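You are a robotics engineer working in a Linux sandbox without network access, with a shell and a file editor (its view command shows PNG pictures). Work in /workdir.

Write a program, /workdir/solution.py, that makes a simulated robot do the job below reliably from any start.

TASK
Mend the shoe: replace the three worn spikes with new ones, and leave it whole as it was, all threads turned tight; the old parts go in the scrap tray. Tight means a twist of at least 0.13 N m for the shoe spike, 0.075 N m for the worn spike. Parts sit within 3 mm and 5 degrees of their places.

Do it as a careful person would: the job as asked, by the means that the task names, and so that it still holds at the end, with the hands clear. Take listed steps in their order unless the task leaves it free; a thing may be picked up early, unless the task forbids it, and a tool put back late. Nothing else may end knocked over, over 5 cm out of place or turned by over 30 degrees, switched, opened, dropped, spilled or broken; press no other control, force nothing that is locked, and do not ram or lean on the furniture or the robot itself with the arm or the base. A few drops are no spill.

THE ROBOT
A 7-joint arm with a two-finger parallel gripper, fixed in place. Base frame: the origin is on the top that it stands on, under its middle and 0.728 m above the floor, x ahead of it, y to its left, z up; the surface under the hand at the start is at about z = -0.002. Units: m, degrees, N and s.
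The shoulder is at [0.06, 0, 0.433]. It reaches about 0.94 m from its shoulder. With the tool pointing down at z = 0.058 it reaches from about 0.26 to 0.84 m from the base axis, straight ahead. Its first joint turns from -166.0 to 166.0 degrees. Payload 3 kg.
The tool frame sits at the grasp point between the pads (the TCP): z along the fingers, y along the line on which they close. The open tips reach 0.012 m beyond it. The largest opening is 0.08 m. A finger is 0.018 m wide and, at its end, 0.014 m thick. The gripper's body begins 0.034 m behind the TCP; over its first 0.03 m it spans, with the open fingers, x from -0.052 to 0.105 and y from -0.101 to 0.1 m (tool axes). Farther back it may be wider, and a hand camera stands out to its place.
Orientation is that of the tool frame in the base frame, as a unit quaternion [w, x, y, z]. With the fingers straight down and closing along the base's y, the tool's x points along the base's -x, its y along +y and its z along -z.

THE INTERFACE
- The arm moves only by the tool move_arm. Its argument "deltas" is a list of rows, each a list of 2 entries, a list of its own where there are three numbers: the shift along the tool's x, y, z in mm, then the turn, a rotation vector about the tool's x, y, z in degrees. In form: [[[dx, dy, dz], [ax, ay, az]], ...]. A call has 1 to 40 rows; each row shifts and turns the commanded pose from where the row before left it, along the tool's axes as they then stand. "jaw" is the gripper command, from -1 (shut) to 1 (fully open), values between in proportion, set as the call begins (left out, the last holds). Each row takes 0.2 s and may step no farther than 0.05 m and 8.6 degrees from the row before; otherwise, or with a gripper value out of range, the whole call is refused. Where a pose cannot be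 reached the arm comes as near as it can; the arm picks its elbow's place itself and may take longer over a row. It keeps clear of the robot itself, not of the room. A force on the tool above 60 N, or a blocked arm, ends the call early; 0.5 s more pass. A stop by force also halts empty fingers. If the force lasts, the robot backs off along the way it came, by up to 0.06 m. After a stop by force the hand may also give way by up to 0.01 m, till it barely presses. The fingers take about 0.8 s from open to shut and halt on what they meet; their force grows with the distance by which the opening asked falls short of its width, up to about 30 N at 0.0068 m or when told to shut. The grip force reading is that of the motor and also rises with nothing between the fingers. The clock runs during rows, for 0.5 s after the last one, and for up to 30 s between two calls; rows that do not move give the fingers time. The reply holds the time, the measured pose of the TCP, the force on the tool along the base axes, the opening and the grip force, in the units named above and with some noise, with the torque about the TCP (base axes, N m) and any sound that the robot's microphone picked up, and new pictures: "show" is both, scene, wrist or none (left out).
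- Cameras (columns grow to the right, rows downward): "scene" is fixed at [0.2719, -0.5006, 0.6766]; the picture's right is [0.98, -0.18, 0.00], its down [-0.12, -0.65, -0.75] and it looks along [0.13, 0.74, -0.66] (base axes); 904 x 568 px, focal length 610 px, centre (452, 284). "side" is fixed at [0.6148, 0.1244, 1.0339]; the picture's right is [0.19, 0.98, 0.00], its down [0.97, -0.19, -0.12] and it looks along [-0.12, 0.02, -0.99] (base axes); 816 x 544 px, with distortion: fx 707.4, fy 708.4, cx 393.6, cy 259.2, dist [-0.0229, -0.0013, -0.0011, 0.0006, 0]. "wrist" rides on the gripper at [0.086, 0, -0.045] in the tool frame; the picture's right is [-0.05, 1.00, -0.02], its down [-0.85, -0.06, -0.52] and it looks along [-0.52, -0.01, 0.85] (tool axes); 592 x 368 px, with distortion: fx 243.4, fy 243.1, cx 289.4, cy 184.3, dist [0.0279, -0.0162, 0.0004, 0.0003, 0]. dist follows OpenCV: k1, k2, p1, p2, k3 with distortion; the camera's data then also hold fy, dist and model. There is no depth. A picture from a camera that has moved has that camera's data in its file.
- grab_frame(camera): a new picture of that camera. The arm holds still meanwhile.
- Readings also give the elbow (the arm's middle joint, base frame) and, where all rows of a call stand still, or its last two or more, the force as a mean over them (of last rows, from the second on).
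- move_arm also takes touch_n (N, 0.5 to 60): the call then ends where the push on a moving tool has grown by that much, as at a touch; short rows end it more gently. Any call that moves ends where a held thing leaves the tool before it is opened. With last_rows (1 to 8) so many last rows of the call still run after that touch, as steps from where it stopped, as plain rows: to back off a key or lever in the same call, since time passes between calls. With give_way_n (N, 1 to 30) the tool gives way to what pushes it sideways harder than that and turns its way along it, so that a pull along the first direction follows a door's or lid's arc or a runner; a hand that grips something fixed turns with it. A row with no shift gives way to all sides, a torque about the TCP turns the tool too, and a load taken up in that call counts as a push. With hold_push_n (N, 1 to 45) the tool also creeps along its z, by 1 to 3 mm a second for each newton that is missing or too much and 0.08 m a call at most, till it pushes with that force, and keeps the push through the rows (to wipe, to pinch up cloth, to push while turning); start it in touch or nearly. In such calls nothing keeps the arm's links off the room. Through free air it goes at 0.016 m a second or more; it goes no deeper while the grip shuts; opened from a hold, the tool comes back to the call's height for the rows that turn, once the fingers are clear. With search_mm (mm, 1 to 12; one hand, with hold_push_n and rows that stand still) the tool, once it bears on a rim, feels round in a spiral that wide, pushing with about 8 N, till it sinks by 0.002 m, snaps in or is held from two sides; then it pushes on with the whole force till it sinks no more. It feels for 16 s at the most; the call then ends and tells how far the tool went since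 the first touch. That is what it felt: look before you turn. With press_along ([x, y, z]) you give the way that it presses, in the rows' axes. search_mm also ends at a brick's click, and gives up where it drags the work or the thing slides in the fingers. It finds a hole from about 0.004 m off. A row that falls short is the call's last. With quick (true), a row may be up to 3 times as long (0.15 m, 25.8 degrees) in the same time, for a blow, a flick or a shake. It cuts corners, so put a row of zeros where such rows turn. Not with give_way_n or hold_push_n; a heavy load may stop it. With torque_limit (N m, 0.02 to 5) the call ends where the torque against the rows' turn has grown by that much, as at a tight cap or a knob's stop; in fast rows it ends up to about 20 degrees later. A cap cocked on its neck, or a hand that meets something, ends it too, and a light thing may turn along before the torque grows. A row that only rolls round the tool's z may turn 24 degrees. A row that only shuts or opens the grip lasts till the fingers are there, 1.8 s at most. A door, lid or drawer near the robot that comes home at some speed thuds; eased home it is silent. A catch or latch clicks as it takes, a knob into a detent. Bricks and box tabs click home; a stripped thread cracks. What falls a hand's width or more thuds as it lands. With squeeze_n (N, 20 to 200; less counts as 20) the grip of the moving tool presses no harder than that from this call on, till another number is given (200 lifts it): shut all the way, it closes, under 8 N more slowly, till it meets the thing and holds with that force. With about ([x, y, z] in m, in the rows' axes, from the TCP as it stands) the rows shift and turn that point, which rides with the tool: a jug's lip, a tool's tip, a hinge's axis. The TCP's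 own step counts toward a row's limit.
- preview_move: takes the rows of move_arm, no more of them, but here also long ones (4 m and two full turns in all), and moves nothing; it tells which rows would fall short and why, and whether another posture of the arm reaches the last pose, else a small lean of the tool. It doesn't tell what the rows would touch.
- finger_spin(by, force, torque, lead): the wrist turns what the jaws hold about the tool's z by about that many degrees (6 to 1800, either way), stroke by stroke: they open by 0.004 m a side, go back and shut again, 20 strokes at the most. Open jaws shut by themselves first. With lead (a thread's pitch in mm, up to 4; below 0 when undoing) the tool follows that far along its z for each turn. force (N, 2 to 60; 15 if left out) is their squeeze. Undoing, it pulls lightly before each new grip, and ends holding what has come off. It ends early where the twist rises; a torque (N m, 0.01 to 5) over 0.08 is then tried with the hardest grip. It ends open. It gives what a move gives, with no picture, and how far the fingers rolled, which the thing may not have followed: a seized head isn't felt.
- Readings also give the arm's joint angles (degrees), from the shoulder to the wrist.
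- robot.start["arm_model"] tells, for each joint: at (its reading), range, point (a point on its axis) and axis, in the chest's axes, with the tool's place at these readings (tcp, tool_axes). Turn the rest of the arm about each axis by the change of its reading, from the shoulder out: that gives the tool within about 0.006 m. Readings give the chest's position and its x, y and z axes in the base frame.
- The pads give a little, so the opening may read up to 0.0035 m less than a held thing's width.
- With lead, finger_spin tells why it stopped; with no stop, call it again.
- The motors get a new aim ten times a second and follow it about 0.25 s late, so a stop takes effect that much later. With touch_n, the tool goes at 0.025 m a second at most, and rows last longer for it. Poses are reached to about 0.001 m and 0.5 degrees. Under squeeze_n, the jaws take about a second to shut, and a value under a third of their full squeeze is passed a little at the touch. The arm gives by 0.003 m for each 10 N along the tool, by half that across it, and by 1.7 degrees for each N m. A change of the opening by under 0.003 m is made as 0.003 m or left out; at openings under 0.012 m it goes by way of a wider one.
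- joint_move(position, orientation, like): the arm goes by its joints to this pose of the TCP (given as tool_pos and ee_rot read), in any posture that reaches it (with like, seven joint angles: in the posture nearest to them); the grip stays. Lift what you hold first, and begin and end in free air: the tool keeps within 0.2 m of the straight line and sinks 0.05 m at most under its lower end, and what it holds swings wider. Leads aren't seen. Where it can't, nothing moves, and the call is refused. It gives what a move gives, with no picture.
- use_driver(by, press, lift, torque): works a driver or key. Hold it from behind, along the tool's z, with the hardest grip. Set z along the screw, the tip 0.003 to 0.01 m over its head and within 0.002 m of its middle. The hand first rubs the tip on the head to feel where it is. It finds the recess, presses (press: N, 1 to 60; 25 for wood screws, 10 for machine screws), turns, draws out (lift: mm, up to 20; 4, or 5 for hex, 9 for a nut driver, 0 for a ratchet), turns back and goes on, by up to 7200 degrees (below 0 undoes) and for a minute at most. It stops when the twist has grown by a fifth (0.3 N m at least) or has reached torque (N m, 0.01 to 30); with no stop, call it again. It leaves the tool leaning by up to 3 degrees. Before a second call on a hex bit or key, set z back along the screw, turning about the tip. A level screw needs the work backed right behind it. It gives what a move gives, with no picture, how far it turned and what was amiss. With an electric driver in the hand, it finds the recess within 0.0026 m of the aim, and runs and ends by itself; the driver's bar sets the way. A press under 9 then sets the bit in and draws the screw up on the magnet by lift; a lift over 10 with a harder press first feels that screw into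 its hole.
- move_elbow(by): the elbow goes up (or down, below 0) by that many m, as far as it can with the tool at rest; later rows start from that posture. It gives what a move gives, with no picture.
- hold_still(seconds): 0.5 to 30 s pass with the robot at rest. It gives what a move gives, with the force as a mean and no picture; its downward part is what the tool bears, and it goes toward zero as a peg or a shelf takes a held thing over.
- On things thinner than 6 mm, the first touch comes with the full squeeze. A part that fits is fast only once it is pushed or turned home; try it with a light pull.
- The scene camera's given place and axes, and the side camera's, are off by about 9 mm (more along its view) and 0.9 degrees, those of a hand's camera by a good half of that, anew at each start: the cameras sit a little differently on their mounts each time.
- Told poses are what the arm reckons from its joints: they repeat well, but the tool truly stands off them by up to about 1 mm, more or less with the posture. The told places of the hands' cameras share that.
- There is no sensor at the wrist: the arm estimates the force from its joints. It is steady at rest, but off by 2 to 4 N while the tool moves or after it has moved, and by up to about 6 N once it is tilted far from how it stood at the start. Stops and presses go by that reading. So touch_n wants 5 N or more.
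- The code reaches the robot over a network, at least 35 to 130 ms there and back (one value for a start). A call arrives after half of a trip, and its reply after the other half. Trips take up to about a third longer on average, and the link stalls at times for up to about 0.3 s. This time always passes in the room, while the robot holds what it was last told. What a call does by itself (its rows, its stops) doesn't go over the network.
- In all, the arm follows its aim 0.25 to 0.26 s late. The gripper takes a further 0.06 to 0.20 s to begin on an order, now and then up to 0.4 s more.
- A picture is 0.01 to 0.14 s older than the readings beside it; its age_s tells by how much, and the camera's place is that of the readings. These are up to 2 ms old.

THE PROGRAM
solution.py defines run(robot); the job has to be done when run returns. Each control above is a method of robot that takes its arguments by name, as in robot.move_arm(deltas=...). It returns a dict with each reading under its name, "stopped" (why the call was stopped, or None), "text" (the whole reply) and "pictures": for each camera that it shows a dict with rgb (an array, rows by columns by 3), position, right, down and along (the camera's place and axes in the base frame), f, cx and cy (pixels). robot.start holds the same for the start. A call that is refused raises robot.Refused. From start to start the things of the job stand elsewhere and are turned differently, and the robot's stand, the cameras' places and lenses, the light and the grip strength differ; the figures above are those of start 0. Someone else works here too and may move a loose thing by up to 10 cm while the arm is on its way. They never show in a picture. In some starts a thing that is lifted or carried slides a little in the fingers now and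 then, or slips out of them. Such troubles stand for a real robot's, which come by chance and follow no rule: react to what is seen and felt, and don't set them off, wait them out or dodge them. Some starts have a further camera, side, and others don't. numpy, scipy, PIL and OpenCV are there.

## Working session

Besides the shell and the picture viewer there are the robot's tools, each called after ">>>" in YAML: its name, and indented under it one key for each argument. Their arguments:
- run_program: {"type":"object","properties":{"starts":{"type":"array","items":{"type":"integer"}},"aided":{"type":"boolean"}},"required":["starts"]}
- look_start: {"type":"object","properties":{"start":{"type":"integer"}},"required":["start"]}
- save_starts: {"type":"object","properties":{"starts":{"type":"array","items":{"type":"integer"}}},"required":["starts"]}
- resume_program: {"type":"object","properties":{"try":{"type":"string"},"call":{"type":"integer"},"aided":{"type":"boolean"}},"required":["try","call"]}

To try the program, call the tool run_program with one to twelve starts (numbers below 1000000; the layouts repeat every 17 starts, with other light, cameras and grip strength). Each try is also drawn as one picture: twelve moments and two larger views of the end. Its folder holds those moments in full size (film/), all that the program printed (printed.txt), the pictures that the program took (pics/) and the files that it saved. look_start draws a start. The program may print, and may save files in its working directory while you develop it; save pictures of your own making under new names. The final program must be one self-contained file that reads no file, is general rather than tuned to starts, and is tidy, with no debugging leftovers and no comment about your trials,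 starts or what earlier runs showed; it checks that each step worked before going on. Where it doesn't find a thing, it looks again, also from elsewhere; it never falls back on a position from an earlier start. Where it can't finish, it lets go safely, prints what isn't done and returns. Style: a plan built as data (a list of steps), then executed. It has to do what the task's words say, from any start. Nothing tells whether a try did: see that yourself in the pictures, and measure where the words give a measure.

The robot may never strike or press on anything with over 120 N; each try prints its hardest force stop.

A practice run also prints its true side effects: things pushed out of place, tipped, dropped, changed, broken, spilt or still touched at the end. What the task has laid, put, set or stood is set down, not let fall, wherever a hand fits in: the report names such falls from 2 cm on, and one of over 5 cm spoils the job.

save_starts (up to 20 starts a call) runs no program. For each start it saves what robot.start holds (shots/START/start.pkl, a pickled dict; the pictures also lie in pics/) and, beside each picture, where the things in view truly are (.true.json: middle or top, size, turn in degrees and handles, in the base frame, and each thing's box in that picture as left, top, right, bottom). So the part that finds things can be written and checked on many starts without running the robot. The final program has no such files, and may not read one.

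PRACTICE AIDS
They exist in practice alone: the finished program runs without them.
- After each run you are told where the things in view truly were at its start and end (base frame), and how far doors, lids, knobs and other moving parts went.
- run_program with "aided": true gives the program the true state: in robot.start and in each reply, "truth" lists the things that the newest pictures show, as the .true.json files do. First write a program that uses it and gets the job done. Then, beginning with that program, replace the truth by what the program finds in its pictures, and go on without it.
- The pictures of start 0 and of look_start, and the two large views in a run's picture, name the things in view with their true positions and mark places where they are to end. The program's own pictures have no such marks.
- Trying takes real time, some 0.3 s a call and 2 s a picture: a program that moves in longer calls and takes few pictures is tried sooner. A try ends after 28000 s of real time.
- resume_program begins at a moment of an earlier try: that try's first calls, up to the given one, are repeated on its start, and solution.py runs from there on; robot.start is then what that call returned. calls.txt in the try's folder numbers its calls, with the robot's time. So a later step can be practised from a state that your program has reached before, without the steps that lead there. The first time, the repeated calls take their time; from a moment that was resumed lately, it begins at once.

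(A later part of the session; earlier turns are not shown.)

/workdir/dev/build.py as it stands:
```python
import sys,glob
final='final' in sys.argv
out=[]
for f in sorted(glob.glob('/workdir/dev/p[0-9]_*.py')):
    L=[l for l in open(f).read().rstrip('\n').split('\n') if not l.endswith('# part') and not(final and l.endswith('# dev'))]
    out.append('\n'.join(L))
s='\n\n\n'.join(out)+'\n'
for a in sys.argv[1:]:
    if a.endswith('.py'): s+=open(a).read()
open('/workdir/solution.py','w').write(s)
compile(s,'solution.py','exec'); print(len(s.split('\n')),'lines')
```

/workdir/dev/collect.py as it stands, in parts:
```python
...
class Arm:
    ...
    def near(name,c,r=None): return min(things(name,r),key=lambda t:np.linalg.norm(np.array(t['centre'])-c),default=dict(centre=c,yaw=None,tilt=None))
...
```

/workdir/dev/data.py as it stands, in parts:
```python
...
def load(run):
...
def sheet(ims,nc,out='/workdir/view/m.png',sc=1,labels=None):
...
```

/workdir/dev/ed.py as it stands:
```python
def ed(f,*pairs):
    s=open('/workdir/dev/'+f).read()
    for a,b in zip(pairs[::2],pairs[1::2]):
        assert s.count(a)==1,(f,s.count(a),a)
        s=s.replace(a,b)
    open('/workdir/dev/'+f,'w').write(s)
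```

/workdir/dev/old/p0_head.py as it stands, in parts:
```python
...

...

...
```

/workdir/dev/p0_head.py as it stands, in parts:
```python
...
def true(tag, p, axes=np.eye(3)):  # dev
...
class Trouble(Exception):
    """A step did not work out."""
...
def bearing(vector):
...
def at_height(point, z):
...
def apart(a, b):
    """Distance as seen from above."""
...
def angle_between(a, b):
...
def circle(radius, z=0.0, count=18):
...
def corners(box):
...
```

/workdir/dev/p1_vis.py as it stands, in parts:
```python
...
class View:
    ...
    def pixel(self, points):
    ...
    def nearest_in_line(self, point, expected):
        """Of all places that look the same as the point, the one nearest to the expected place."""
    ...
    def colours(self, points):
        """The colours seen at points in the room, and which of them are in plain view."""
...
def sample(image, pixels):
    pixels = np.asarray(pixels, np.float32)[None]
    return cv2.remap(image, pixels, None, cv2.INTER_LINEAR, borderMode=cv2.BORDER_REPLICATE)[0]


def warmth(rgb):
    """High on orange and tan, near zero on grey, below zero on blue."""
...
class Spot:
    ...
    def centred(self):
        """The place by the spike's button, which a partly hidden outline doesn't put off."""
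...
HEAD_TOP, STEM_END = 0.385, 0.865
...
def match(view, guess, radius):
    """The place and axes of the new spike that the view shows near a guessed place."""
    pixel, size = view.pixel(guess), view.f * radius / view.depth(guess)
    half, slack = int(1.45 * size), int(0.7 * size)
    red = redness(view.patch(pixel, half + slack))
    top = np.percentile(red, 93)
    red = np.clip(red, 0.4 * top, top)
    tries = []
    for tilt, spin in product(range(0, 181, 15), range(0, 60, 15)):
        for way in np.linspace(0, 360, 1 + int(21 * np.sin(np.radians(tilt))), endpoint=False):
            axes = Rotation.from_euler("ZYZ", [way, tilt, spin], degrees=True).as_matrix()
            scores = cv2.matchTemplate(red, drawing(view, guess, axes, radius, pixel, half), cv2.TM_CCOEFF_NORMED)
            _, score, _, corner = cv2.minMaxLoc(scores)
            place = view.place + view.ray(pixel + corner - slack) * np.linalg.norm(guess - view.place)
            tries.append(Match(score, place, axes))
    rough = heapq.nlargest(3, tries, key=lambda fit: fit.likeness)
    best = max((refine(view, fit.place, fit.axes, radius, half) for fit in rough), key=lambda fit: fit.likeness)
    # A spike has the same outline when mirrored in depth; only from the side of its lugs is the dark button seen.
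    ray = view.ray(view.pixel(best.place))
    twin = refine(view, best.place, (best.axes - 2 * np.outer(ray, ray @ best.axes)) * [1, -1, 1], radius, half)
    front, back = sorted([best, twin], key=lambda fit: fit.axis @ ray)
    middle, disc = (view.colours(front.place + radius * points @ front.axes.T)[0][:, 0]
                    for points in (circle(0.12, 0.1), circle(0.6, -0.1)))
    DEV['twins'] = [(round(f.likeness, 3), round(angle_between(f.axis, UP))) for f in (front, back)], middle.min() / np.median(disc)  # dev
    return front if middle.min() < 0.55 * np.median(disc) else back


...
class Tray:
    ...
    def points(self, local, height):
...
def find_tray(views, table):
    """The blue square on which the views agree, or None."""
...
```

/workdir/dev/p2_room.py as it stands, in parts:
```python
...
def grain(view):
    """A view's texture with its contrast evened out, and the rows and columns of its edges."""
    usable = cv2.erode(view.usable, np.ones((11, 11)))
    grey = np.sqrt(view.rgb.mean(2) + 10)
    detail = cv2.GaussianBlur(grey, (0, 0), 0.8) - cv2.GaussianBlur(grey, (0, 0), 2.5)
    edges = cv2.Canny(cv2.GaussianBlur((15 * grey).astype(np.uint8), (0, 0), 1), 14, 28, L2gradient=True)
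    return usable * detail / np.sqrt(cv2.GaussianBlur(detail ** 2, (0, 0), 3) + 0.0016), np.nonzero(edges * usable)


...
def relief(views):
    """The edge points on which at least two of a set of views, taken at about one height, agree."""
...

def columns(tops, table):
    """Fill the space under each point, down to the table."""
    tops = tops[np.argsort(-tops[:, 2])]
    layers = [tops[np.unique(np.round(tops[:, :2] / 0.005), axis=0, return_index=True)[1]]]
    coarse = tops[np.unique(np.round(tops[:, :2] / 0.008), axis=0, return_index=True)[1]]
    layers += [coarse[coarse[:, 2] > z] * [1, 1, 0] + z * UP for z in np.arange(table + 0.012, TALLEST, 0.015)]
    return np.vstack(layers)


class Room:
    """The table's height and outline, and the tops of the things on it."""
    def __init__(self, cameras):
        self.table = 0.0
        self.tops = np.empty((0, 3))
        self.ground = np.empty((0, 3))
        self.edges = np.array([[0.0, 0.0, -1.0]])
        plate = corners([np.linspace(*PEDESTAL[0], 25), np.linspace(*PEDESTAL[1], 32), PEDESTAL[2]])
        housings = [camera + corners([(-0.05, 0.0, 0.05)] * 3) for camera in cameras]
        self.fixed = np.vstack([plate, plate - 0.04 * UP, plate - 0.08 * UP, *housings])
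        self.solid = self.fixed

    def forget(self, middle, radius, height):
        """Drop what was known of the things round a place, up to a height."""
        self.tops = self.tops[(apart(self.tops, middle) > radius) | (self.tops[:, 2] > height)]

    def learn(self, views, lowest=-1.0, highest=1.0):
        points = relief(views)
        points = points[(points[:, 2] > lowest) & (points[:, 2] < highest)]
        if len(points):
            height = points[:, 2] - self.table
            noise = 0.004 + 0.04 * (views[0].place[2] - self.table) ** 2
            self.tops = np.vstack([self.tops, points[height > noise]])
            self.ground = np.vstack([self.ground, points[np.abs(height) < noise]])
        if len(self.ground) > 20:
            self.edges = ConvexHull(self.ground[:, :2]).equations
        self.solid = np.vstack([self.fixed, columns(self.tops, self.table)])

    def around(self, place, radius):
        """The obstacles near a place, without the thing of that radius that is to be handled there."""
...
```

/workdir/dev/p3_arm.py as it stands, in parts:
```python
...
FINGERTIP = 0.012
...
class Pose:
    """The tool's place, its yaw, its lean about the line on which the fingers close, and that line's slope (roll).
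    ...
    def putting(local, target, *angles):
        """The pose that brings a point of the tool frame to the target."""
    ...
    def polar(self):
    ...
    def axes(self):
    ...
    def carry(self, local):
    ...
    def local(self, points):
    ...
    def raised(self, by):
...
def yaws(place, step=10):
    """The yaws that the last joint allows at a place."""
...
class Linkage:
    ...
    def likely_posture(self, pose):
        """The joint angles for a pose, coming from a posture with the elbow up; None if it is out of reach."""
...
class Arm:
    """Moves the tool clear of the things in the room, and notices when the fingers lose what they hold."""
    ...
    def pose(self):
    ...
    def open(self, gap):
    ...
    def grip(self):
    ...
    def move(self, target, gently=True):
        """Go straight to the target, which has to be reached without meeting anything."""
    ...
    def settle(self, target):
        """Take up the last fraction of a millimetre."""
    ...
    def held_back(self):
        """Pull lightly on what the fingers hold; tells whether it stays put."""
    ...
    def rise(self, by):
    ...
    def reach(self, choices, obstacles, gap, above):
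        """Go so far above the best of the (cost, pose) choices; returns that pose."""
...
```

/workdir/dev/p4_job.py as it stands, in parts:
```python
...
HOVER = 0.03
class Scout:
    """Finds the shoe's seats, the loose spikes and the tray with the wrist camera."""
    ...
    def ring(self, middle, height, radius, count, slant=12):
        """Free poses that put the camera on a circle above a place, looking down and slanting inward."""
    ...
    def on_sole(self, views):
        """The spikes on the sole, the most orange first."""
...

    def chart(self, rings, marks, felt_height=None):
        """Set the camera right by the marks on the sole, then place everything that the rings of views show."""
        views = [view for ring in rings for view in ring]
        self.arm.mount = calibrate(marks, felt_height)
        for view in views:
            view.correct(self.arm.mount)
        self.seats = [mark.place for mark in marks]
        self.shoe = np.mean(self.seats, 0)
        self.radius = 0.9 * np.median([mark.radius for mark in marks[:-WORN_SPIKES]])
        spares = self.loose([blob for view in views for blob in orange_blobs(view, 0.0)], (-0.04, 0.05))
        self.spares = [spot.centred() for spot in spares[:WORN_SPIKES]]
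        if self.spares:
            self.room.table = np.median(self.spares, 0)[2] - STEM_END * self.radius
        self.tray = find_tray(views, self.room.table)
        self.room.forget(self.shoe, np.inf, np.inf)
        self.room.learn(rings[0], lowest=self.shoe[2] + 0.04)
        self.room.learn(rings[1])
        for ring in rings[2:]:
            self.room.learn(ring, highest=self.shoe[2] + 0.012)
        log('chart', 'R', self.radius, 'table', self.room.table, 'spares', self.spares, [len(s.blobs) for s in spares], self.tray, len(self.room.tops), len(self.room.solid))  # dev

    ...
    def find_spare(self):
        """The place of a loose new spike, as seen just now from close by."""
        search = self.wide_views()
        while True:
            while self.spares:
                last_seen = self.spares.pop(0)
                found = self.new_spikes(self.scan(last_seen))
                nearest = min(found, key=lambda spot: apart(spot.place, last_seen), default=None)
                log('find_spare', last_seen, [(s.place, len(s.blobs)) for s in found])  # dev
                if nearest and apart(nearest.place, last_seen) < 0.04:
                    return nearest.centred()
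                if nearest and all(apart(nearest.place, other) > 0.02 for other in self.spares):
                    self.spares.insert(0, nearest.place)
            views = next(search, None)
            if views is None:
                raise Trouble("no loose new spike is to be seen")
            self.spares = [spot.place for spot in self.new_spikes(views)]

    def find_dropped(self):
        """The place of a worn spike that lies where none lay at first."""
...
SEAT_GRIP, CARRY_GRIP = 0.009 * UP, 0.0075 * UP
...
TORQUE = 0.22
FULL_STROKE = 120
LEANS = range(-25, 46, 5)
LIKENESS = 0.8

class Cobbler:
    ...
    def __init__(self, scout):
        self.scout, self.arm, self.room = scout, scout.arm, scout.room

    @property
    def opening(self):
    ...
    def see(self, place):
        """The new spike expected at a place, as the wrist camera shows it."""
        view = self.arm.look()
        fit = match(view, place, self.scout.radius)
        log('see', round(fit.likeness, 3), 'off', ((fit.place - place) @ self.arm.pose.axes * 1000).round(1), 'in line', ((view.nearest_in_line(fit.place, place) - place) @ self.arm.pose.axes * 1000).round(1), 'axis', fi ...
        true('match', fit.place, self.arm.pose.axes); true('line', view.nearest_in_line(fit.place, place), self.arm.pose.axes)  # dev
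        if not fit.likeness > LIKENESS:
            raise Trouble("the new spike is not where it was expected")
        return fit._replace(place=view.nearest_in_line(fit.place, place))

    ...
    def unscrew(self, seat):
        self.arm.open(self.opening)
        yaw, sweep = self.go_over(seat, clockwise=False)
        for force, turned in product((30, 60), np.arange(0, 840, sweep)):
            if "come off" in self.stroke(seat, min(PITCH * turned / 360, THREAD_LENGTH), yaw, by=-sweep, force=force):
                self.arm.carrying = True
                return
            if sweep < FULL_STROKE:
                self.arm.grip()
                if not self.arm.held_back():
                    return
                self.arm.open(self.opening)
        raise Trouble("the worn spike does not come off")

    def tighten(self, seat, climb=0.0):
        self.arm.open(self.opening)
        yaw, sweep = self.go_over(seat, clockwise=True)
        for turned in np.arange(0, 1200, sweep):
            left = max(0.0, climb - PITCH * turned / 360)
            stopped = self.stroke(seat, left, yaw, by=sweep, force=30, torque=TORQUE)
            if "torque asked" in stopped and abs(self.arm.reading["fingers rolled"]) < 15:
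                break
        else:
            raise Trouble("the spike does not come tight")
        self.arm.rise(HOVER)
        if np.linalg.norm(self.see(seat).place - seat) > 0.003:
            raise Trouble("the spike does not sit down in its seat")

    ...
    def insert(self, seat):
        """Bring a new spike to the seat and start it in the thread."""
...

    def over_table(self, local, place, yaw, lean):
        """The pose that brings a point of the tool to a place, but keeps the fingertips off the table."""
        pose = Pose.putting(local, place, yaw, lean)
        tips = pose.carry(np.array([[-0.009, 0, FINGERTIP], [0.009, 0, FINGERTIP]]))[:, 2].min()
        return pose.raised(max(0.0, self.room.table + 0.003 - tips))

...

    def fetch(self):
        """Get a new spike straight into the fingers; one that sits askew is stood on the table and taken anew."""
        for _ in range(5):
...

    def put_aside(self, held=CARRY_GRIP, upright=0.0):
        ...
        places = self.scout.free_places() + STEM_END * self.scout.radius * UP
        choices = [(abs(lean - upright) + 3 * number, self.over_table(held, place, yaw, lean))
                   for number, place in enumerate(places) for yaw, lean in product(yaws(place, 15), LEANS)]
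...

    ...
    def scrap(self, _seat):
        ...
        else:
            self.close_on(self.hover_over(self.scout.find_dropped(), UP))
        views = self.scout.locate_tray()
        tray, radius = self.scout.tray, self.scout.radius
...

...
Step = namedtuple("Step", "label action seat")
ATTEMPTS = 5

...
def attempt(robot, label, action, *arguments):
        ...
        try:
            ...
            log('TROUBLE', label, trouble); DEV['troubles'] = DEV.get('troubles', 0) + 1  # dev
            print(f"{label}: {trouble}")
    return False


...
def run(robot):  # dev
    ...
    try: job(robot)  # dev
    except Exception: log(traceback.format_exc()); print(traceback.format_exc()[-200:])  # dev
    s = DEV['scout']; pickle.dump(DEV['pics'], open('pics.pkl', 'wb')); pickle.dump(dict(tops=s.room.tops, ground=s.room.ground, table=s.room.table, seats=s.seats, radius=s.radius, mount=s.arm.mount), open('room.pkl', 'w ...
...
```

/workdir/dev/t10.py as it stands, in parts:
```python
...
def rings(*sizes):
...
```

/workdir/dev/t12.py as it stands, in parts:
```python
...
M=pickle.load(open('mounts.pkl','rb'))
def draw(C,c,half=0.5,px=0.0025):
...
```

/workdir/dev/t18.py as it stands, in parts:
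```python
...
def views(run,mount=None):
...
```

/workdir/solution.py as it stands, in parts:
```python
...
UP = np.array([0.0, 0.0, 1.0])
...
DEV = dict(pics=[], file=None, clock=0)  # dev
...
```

```bash
cd /workdir/dev; python - <<'E'
from ed import ed
ed('p1_vis.py',"    return front if middle.min() < 0.55 * np.median(disc) else back\n","    darkness = 0.65 - middle.min() / (np.median(disc) + 1)\n    return front if front.likeness + 0.05 * darkness > back.likeness else back\n")
s=open('p1_vis.py').read(); open('p1_vis.py','w').write('\n'.join(l for l in s.split('\n') if "DEV['twins']" not in l))
E
cat > t21.py <<'E'
from t18 import *
import sys
ims=[]
for run in sys.argv[1:]:
    V,R=views(run); C=R['tops']; c=np.mean(R['seats'],0); px=0.0028; im=draw(C,c,0.56,px); n=len(im)
    T={(t['name'],tuple(t['centre'])):t for v in V[:19] for t in v.truth or [] if 'centre' in t and 'spike' not in t['name']}
    for t in T.values():
        p=t['centre']; r=max(t['size'][:2])/2; near=C[apart(C,p)<r+0.01]
        cv2.circle(im,(int(n/2-(p[1]-c[1])/px),int(n/2-(p[0]-c[0])/px)),int(r/px),(255,255,255))
        if apart(p,c)<0.6: print(run,t['name'],'top',t['foot_top_z'][1],'seen',len(near),near[:,2].max(initial=0).round(3))
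    ims+=[im,V[3].rgb[:,112:480].astype(np.uint8)]
sheet(ims,4,sc=0.9)
E
python t21.py 013_start2 013_start4 013_start5 013_start7
```

```text
013_start2 scrap tray top 0.017 seen 3934 0.018
013_start4 scrap tray top 0.015 seen 2187 0.021
013_start5 scrap tray top 0.019 seen 5098 0.022
013_start7 scrap tray top 0.02 seen 2618 0.024
```

View /workdir/view/m.png

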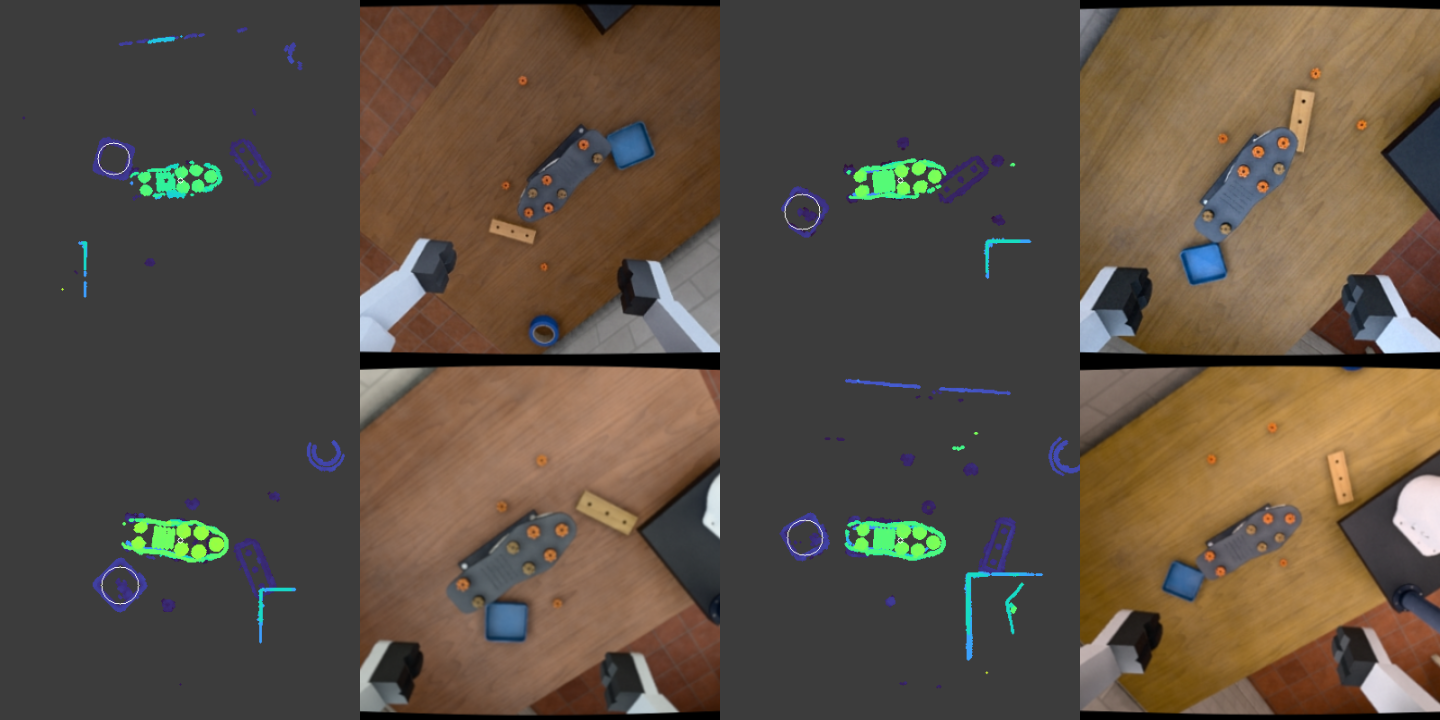

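```bash
cd /workdir; cp -r shots shots_old; python - <<'E'
import cv2,glob,numpy as np
ims=[]
for f in ('shots_old/5/pics/000_scene.png',sorted(glob.glob('runs/007_start5/film/*'))[0],sorted(glob.glob('runs/013_start5/film/*'))[0]):
    print(f); ims.append(cv2.resize(cv2.imread(f),(480,300),interpolation=cv2.INTER_AREA))
cv2.imwrite('view/m.png',np.hstack(ims))
E
```

```text
shots_old/5/pics/000_scene.png
runs/007_start5/film/00_0s.png
runs/013_start5/film/00_0s.png
```

View /workdir/view/m.png

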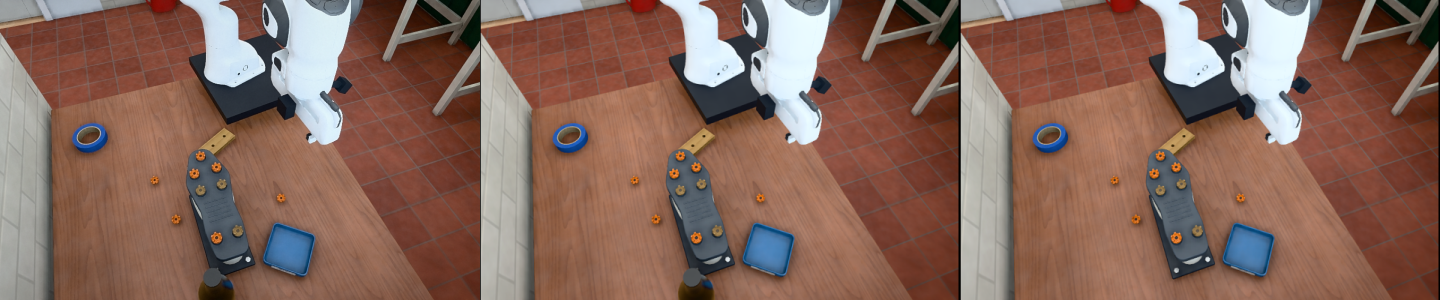

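```bash
cd /workdir/dev; python - <<'E'
from ed import ed
ed('p2_room.py',"grey = np.sqrt(view.rgb.mean(2) + 10)","grey = np.sqrt(view.rgb @ np.float32([0.1, 0.25, 0.65]) + 15)",
'''def columns(tops''','''def hang_in_air(points, views, table_warmth):
    """Which points are false: most of the views show bare table where they would be."""
    votes = np.zeros(len(points))
    for view in views:
        busy = (np.abs(cv2.GaussianBlur(warmth(view.rgb), (0, 0), 1) - table_warmth) > 0.1).astype(np.uint8)
        busy[grain(view)[1]] = 1
        bare = sample(cv2.dilate(busy, np.ones((5, 5))), view.pixel(points)) == 0
        votes += view.colours(points)[1] * (bare - 0.4)
    return votes > 1


def columns(tops''')
ed('p1_vis.py','''    pixels = np.asarray(pixels, np.float32)[None]
    return cv2.remap(image, pixels, None, cv2.INTER_LINEAR, borderMode=cv2.BORDER_REPLICATE)[0]
''','''    batches = np.array_split(np.asarray(pixels, np.float32), 1 + len(pixels) // 30000)
    return np.concatenate([cv2.remap(image, batch[None], None, cv2.INTER_LINEAR, borderMode=cv2.BORDER_REPLICATE)[0]
                           for batch in batches])
''')
E
cat > t22.py <<'E'
from t18 import *
import sys
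from multiprocessing import Pool
cv2.setNumThreads(1)
def one(run):
    if run.startswith('00'):
        s=int(run.split('start')[1]); P=load(run); open(f'/workdir/runs/{run}/room.pkl','wb').write(pickle.dumps(dict(mount=M[s][0],seats=M[s][2],table=M[s][3][:,2].mean()-0.01)))
        V,R=views(run); W=[v for v,p in zip(V,P) if p['tag']=='survey']; rings=[W]+[[v for v,p in zip(V,P) if p['tag']=='local' and p['idx']==i] for i in range(3)]
    else:
        V,R=views(run); W=V[:14]; rings=[V[6:14],V[14:19]]; cur=[]
        for v in V[19:62]:
            if 0.2<v.pose.place[2]<0.3 and v.pose.lean>10 and (not cur or apart(v.pose.place,cur[0].pose.place)<0.05): cur.append(v)
            else:
                if len(cur)>=3: rings.append(cur)
                cur=[]
    c=np.mean(R['seats'],0); C=np.vstack([relief(r) for r in rings]); G=C[abs(C[:,2]-R['table'])<0.007]; C=C[C[:,2]>R['table']+0.012]
    tw=np.median([warmth(v.colours(at_height(c,R['table'])+circle(0.2))[0]) for v in W])
    bad=hang_in_air(C,W,tw)&(C[:,2]>R['table']+0.035); print(run,len(C),len(G),round(tw,2),bad.sum())
    return [draw(C,c,0.45,0.0025),draw(C[~bad],c,0.45,0.0025)]
with Pool(2) as p: sheet(sum(p.map(one,sys.argv[1:]),[]),4)
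E
time python t22.py 013_start0 013_start4 013_start5 013_start7 007_start5 008_start4
```

```text
013_start4 45779 19101 0.23 0
013_start5 63475 15097 0.22 7
008_start4 17239 9802 0.22 0
013_start0 38591 11332 0.21 24
013_start7 44065 17684 0.36 2
007_start5 18772 7536 0.22 24
real	1m56.524s
user	3m46.815s
sys	0m1.005s
```

View /workdir/view/m.png

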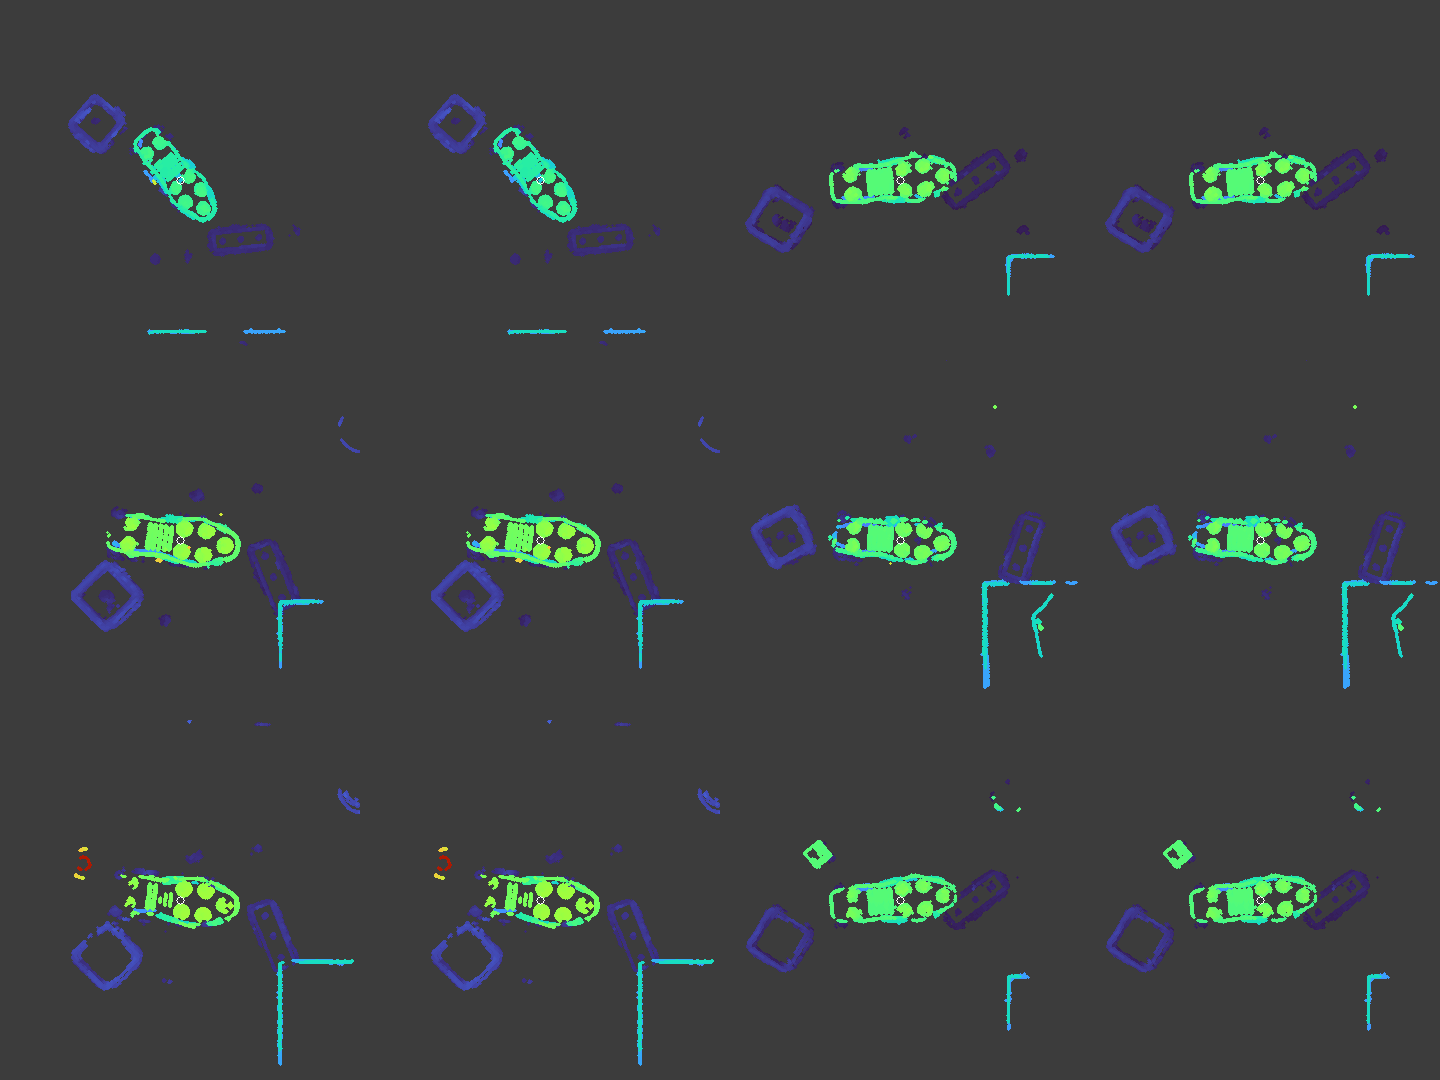

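```bash
cd /workdir/dev; python - <<'E'
from t18 import *
for run in ('013_start0','013_start5'):
    R=pickle.load(open(f'../runs/{run}/room.pkl','rb')); S=np.array(R['seats']); C=R['tops']; d=np.min([apart(C,s) for s in S],0)
    h=(C[(d>0.022)&(d<0.045),2]-S[:4,2].mean())/R['radius']; print(np.percentile(h[h>-3],[25,50,75]))
from ed import ed
ed('p2_room.py',"np.sqrt(view.rgb @ np.float32([0.1, 0.25, 0.65]) + 15)","np.sqrt(view.rgb.mean(2) + 10)")
s=open('p2_room.py').read(); a=s.index('def hang_in_air'); b=s.index('def columns')
s=s[:a]+'''def bare_table(view, table_warmth):
    """The pixels in and round which a view shows nothing but the table."""
    busy = (np.abs(cv2.GaussianBlur(warmth(view.rgb), (0, 0), 1) - table_warmth) > 0.1).astype(np.uint8)
    busy[grain(view)[1]] = 1
    return 1 - cv2.dilate(busy, np.ones((5, 5)))


'''+s[b:]
open('p2_room.py','w').write(s)
ed('p2_room.py','''            self.tops = np.vstack([self.tops, points[height > noise]])
''','''            seen_through = sum(view.colours(points)[1] * (sample(bare, view.pixel(points)) - 0.4)
                               for view, bare in self.witnesses) > 1
            self.tops = np.vstack([self.tops, points[(height > noise) & ~(seen_through & (height > 0.055))]])
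''',"        self.edges = np.array([[0.0, 0.0, -1.0]])\n","        self.edges = np.array([[0.0, 0.0, -1.0]])\n        self.witnesses = []\n",
'''    def forget(self''','''    def begin(self, table, tops, views, middle):
        """Start the map afresh; the views, which show the table round the middle, will weed out false points."""
        self.table, self.tops, self.ground = table, tops, np.empty((0, 3))
        table_warmth = np.median([warmth(view.colours(at_height(middle, table) + circle(0.2))[0]) for view in views])
        self.witnesses = [(view, bare_table(view, table_warmth)) for view in views]

    def forget(self''')
s=open('p4_job.py').read()
a=s.index("        if self.spares:\n"); b=s.index("        self.room.learn(rings[0]")
s=s[:a]+'''        table = np.median(self.spares, 0)[2] - STEM_END * self.radius if self.spares else 0.0
        self.tray = find_tray(views, table)
        self.room.begin(table, self.sole(views), views, self.shoe)
'''+s[b:]
a=s.index("    def over_table("); b=s.index("    def fetch(")
s=s[:a]+'''    def over_table(self, local, place, *angles):
        """The pose that brings a point of the tool to a place, but keeps the fingertips off the table."""
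        pose = Pose.putting(local, place, *angles)
        tips = pose.carry(np.array([[-0.009, 0, FINGERTIP], [0.009, 0, FINGERTIP]]))[:, 2].min()
        return pose.raised(max(0.0, self.room.table + 0.0025 - tips))

    def hover_over(self, place, axis):
        """Go above the grasp that best lines up with a spike's axis and has room; returns that grasp."""
        choices = []
        for yaw, lean, shift in product(yaws(place), LEANS, (0.0, -0.004, 0.004)):
            pose = self.over_table(CARRY_GRIP + [shift, 0, 0], place, yaw, lean)
            askew = angle_between(-pose.axes[:, 2], axis)
            cost = 0.5 * askew + 15 * (askew > 7) + 200 * abs(axis @ pose.axes[:, 1]) + 3000 * abs(shift)
            choices.append((cost, pose))
        self.arm.open(self.opening)
        return self.arm.reach(choices, self.room.around(place, 2.2 * self.scout.radius), self.opening, HOVER)

    def close_on(self, grasp, place):
        self.arm.move(grasp.raised(HOVER / 2))
        self.arm.move(grasp)
        self.arm.settle(grasp)
        self.arm.grip()
        self.held = self.arm.pose.local(place) * [1, 0, 1]
        self.arm.rise(HOVER)

    def take_new(self):
        spot, axis = self.scout.find_spare(), UP
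        true('spare', spot.place); true('centred', spot.centred())  # dev
        self.scout.spares.append(spot.place)
        for _ in range(3):
            grasp = self.hover_over(spot.place, axis)
            view, fit = self.see(spot.place)
            if angle_between(fit.axis, axis) < 30:
                break
            axis = -UP if fit.axis[2] < -0.9 else fit.axis
        expected = spot.centred() if axis is UP else spot.place
        place = view.nearest_in_line(fit.place, expected)
        if np.linalg.norm(place - expected) > 0.005:
            raise Trouble("the new spike has moved")
        self.close_on(self.over_table(grasp.local(spot.place), place, grasp.yaw, grasp.lean), place)
        self.scout.spares.pop()

    def in_hand(self):
        """The held new spike's place in the tool frame, the lean that stands it up, and whether it is held well."""
        pose = self.arm.pose
        view, fit = self.see(pose.carry(self.held))
        held, axis = pose.local(view.nearest_in_line(fit.place, pose.carry(self.held))), fit.axis @ pose.axes
        true('held', pose.carry(held), pose.axes)  # dev
        lean = bearing([-axis[2], axis[0]])
        return held, lean, abs(lean) < 10 and abs(axis[1]) < 0.12 and np.linalg.norm(held - CARRY_GRIP) < 0.003

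'''+s[b:]
open('p4_job.py','w').write(s)
ed('p4_job.py','''    def chart(self''','''    def sole(self, views):
        """Points, 4 mm apart, on the grey of the sole."""
        line = np.arange(-0.22, 0.22, 0.004)
        grid = self.shoe + corners([line, line, [-self.radius]])
        grid = grid[np.min([apart(grid, seat) for seat in self.seats], 0) < 0.05]
        warm = sum(shown & (warmth(colours) > 0.07) for colours, shown in (view.colours(grid) for view in views))
        return grid[warm == 0]

    def chart(self''',
'"""The place of a loose new spike, as seen just now from close by."""','"""A loose new spike, as seen just now from close by."""',"return nearest.centred()","return nearest",
"scout, scout.arm, scout.room\n","scout, scout.arm, scout.room\n        self.held = CARRY_GRIP\n",
'"""The new spike expected at a place, as the wrist camera shows it."""','"""A view from the wrist, and in it the new spike that is expected at a place."""',
"return fit._replace(place=view.nearest_in_line(fit.place, place))","return view, fit",
"true('match', fit.place, self.arm.pose.axes); true('line', view.nearest_in_line(fit.place, place), self.arm.pose.axes)","true('match', fit.place, self.arm.pose.axes)",
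"        if np.linalg.norm(self.see(seat).place - seat) > 0.003:\n","        view, fit = self.see(seat)\n        if np.linalg.norm(view.nearest_in_line(fit.place, seat) - seat) > 0.003:\n",
'''                self.arm.carrying = True
                return
''','''                self.arm.carrying = True
                break
''','''held_back():
                    return
                self.arm.open(self.opening)
        raise Trouble("the worn spike does not come off")
''','''held_back():
                    break
                self.arm.open(self.opening)
        else:
            raise Trouble("the worn spike does not come off")
        self.scout.radius = (self.arm.gap + PAD_GIVE) / 2
''',"FULL_STROKE = 120\n","FULL_STROKE = 120\nPAD_GIVE = 0.0013\n",
"            self.close_on(self.hover_over(self.scout.find_dropped(), UP))\n","            place = self.scout.find_dropped()\n            self.close_on(self.hover_over(place, UP), place)\n",
"ATTEMPTS = 5","ATTEMPTS = 8",
"choices = [(abs(lean - upright) + 3 * number,","choices = [(abs((lean - upright + 180) % 360 - 180) + 3 * number,")
E
python - <<'E'
import sys; sys.path.insert(0,'/workdir/dev')
from t18 import *
from p4_job import *
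class Rb: pass
rb=Rb(); rb.start=pickle.load(open('/workdir/shots/7/start.pkl','rb'))
V,R=views('013_start7',np.zeros(6)); sc=Scout(Arm(rb,Room([]))); sc.shoe=np.mean(R['seats'],0)
sc.chart([V[:6],V[6:14],V[14:19]],sc.on_sole(V[:19]),R['seats'][0][2])
a=sc.arm
for p in sc.ring(sc.shoe,0.5,0.15,8)+sc.ring(sc.spares[0],0.3,0.06,5): print(p.polar.round(2),a.linkage.likely_posture(p).round())
sheet([draw(sc.room.tops,sc.shoe,0.2,0.001),draw(sc.sole(V[:19]),sc.shoe,0.2,0.001)],2)
E
python build.py
```

```text
[-1.3289 -1.1444 -0.9213]
[-2.2531 -1.2754 -1.0369]
   0.0   14 on_sole [(18, 0.25, 0.0134), (14, 0.25, 0.0132), (18, 0.25, 0.0132), (15, 0.24, 0.0134), (19, 0.12, 0.0126), (17, 0.12, 0.0126), (19, 0.12, 0.0128)]
   0.0   15 calibrate 7 [  1.6939   3.767   -1.8675   5.6327  -5.4189 -10.0263] px 0.10335587036207838
   0.0   49 chart R 0.011792992459975756 table -0.0025961809820874895 spares [array([0.117 , 0.4164, 0.0076]), array([0.5079, 0.4046, 0.0074]), array([0.4735, 0.2063, 0.0081])] [19, 18, 17, 3] Tray(middle=array([ 0.2628,  0.7206, -0.0026]), half=np.float64(0.05498775467276573), turn=np.float64(29.101256249755295), shade=np.float32(-0.3863751)) 18331 9950
[   0.49   75.08    0.43 -109.68   17.41    0.  ] [ 68. -11.   2. 133.  21.  56.  93.]
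[  0.43  75.09   0.43 -68.97  17.41   0.  ] [ 68. -15.   1. 134.  17.  70.  56.]
[  0.39  69.48   0.43 -22.65  17.41   0.  ] [ 67. -17.  -0. 135.   6.  79.  18.]
[ 0.39 60.9   0.43 26.64 17.41  0.  ] [ 64. -17.   0. 135.  -7.  78. -21.]
[ 0.44 55.58  0.43 72.68 17.41  0.  ] [ 63. -15.  -1. 135. -17.  69. -59.]
[  0.5   55.85   0.43 113.12  17.41   0.  ] [ 63. -11.  -2. 133. -21.  54. -97.]
[  0.54  60.08   0.43 149.61  17.41   0.  ] [  64.   -8.   -2.  132.  -14.   42. -138.]
[  0.55  66.05   0.43 184.35  17.41   0.  ] [  65.   -7.    0.  132.    2.   38. -186.]
[  0.42  81.41   0.23 -99.2   17.41   0.  ] [ 74.   2.   5. 152.  36.  30.  65.]
[  0.43  81.96   0.23 -28.5   17.41   0.  ] [ 78.   7.   2. 140.  10.  48.  19.]
[ 0.42 82.84  0.23 41.87 17.41  0.  ] [ 89.   6.  -3. 142. -14.  46. -27.]
[  0.42  82.88   0.23 113.08  17.41   0.  ] [ 89.   0.  -5. 154. -42.  24. -74.]
[  0.41  81.99   0.23 185.22  17.41   0.  ] [  87.    0.   -0.  163.   24.   -0. -204.]
1452 lines
```

View /workdir/view/m.png

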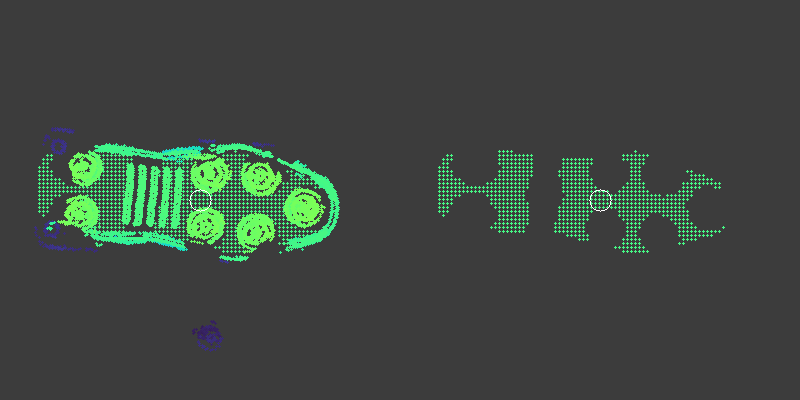

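```bash
cd /workdir/dev; python - <<'E'
from ed import ed
ed('p4_job.py',"grid[warm == 0]","grid[warm <= 0.15 * len(views)]",'''            print(f"{label}: {trouble}")\n''','''            if DEV['file']: continue  # dev\n            print(f"{label}: {trouble}")\n''',"print(traceback.format_exc()[-200:])","print(traceback.format_exc()[-60:])")
E
python build.py
```

```text
1453 lines
```

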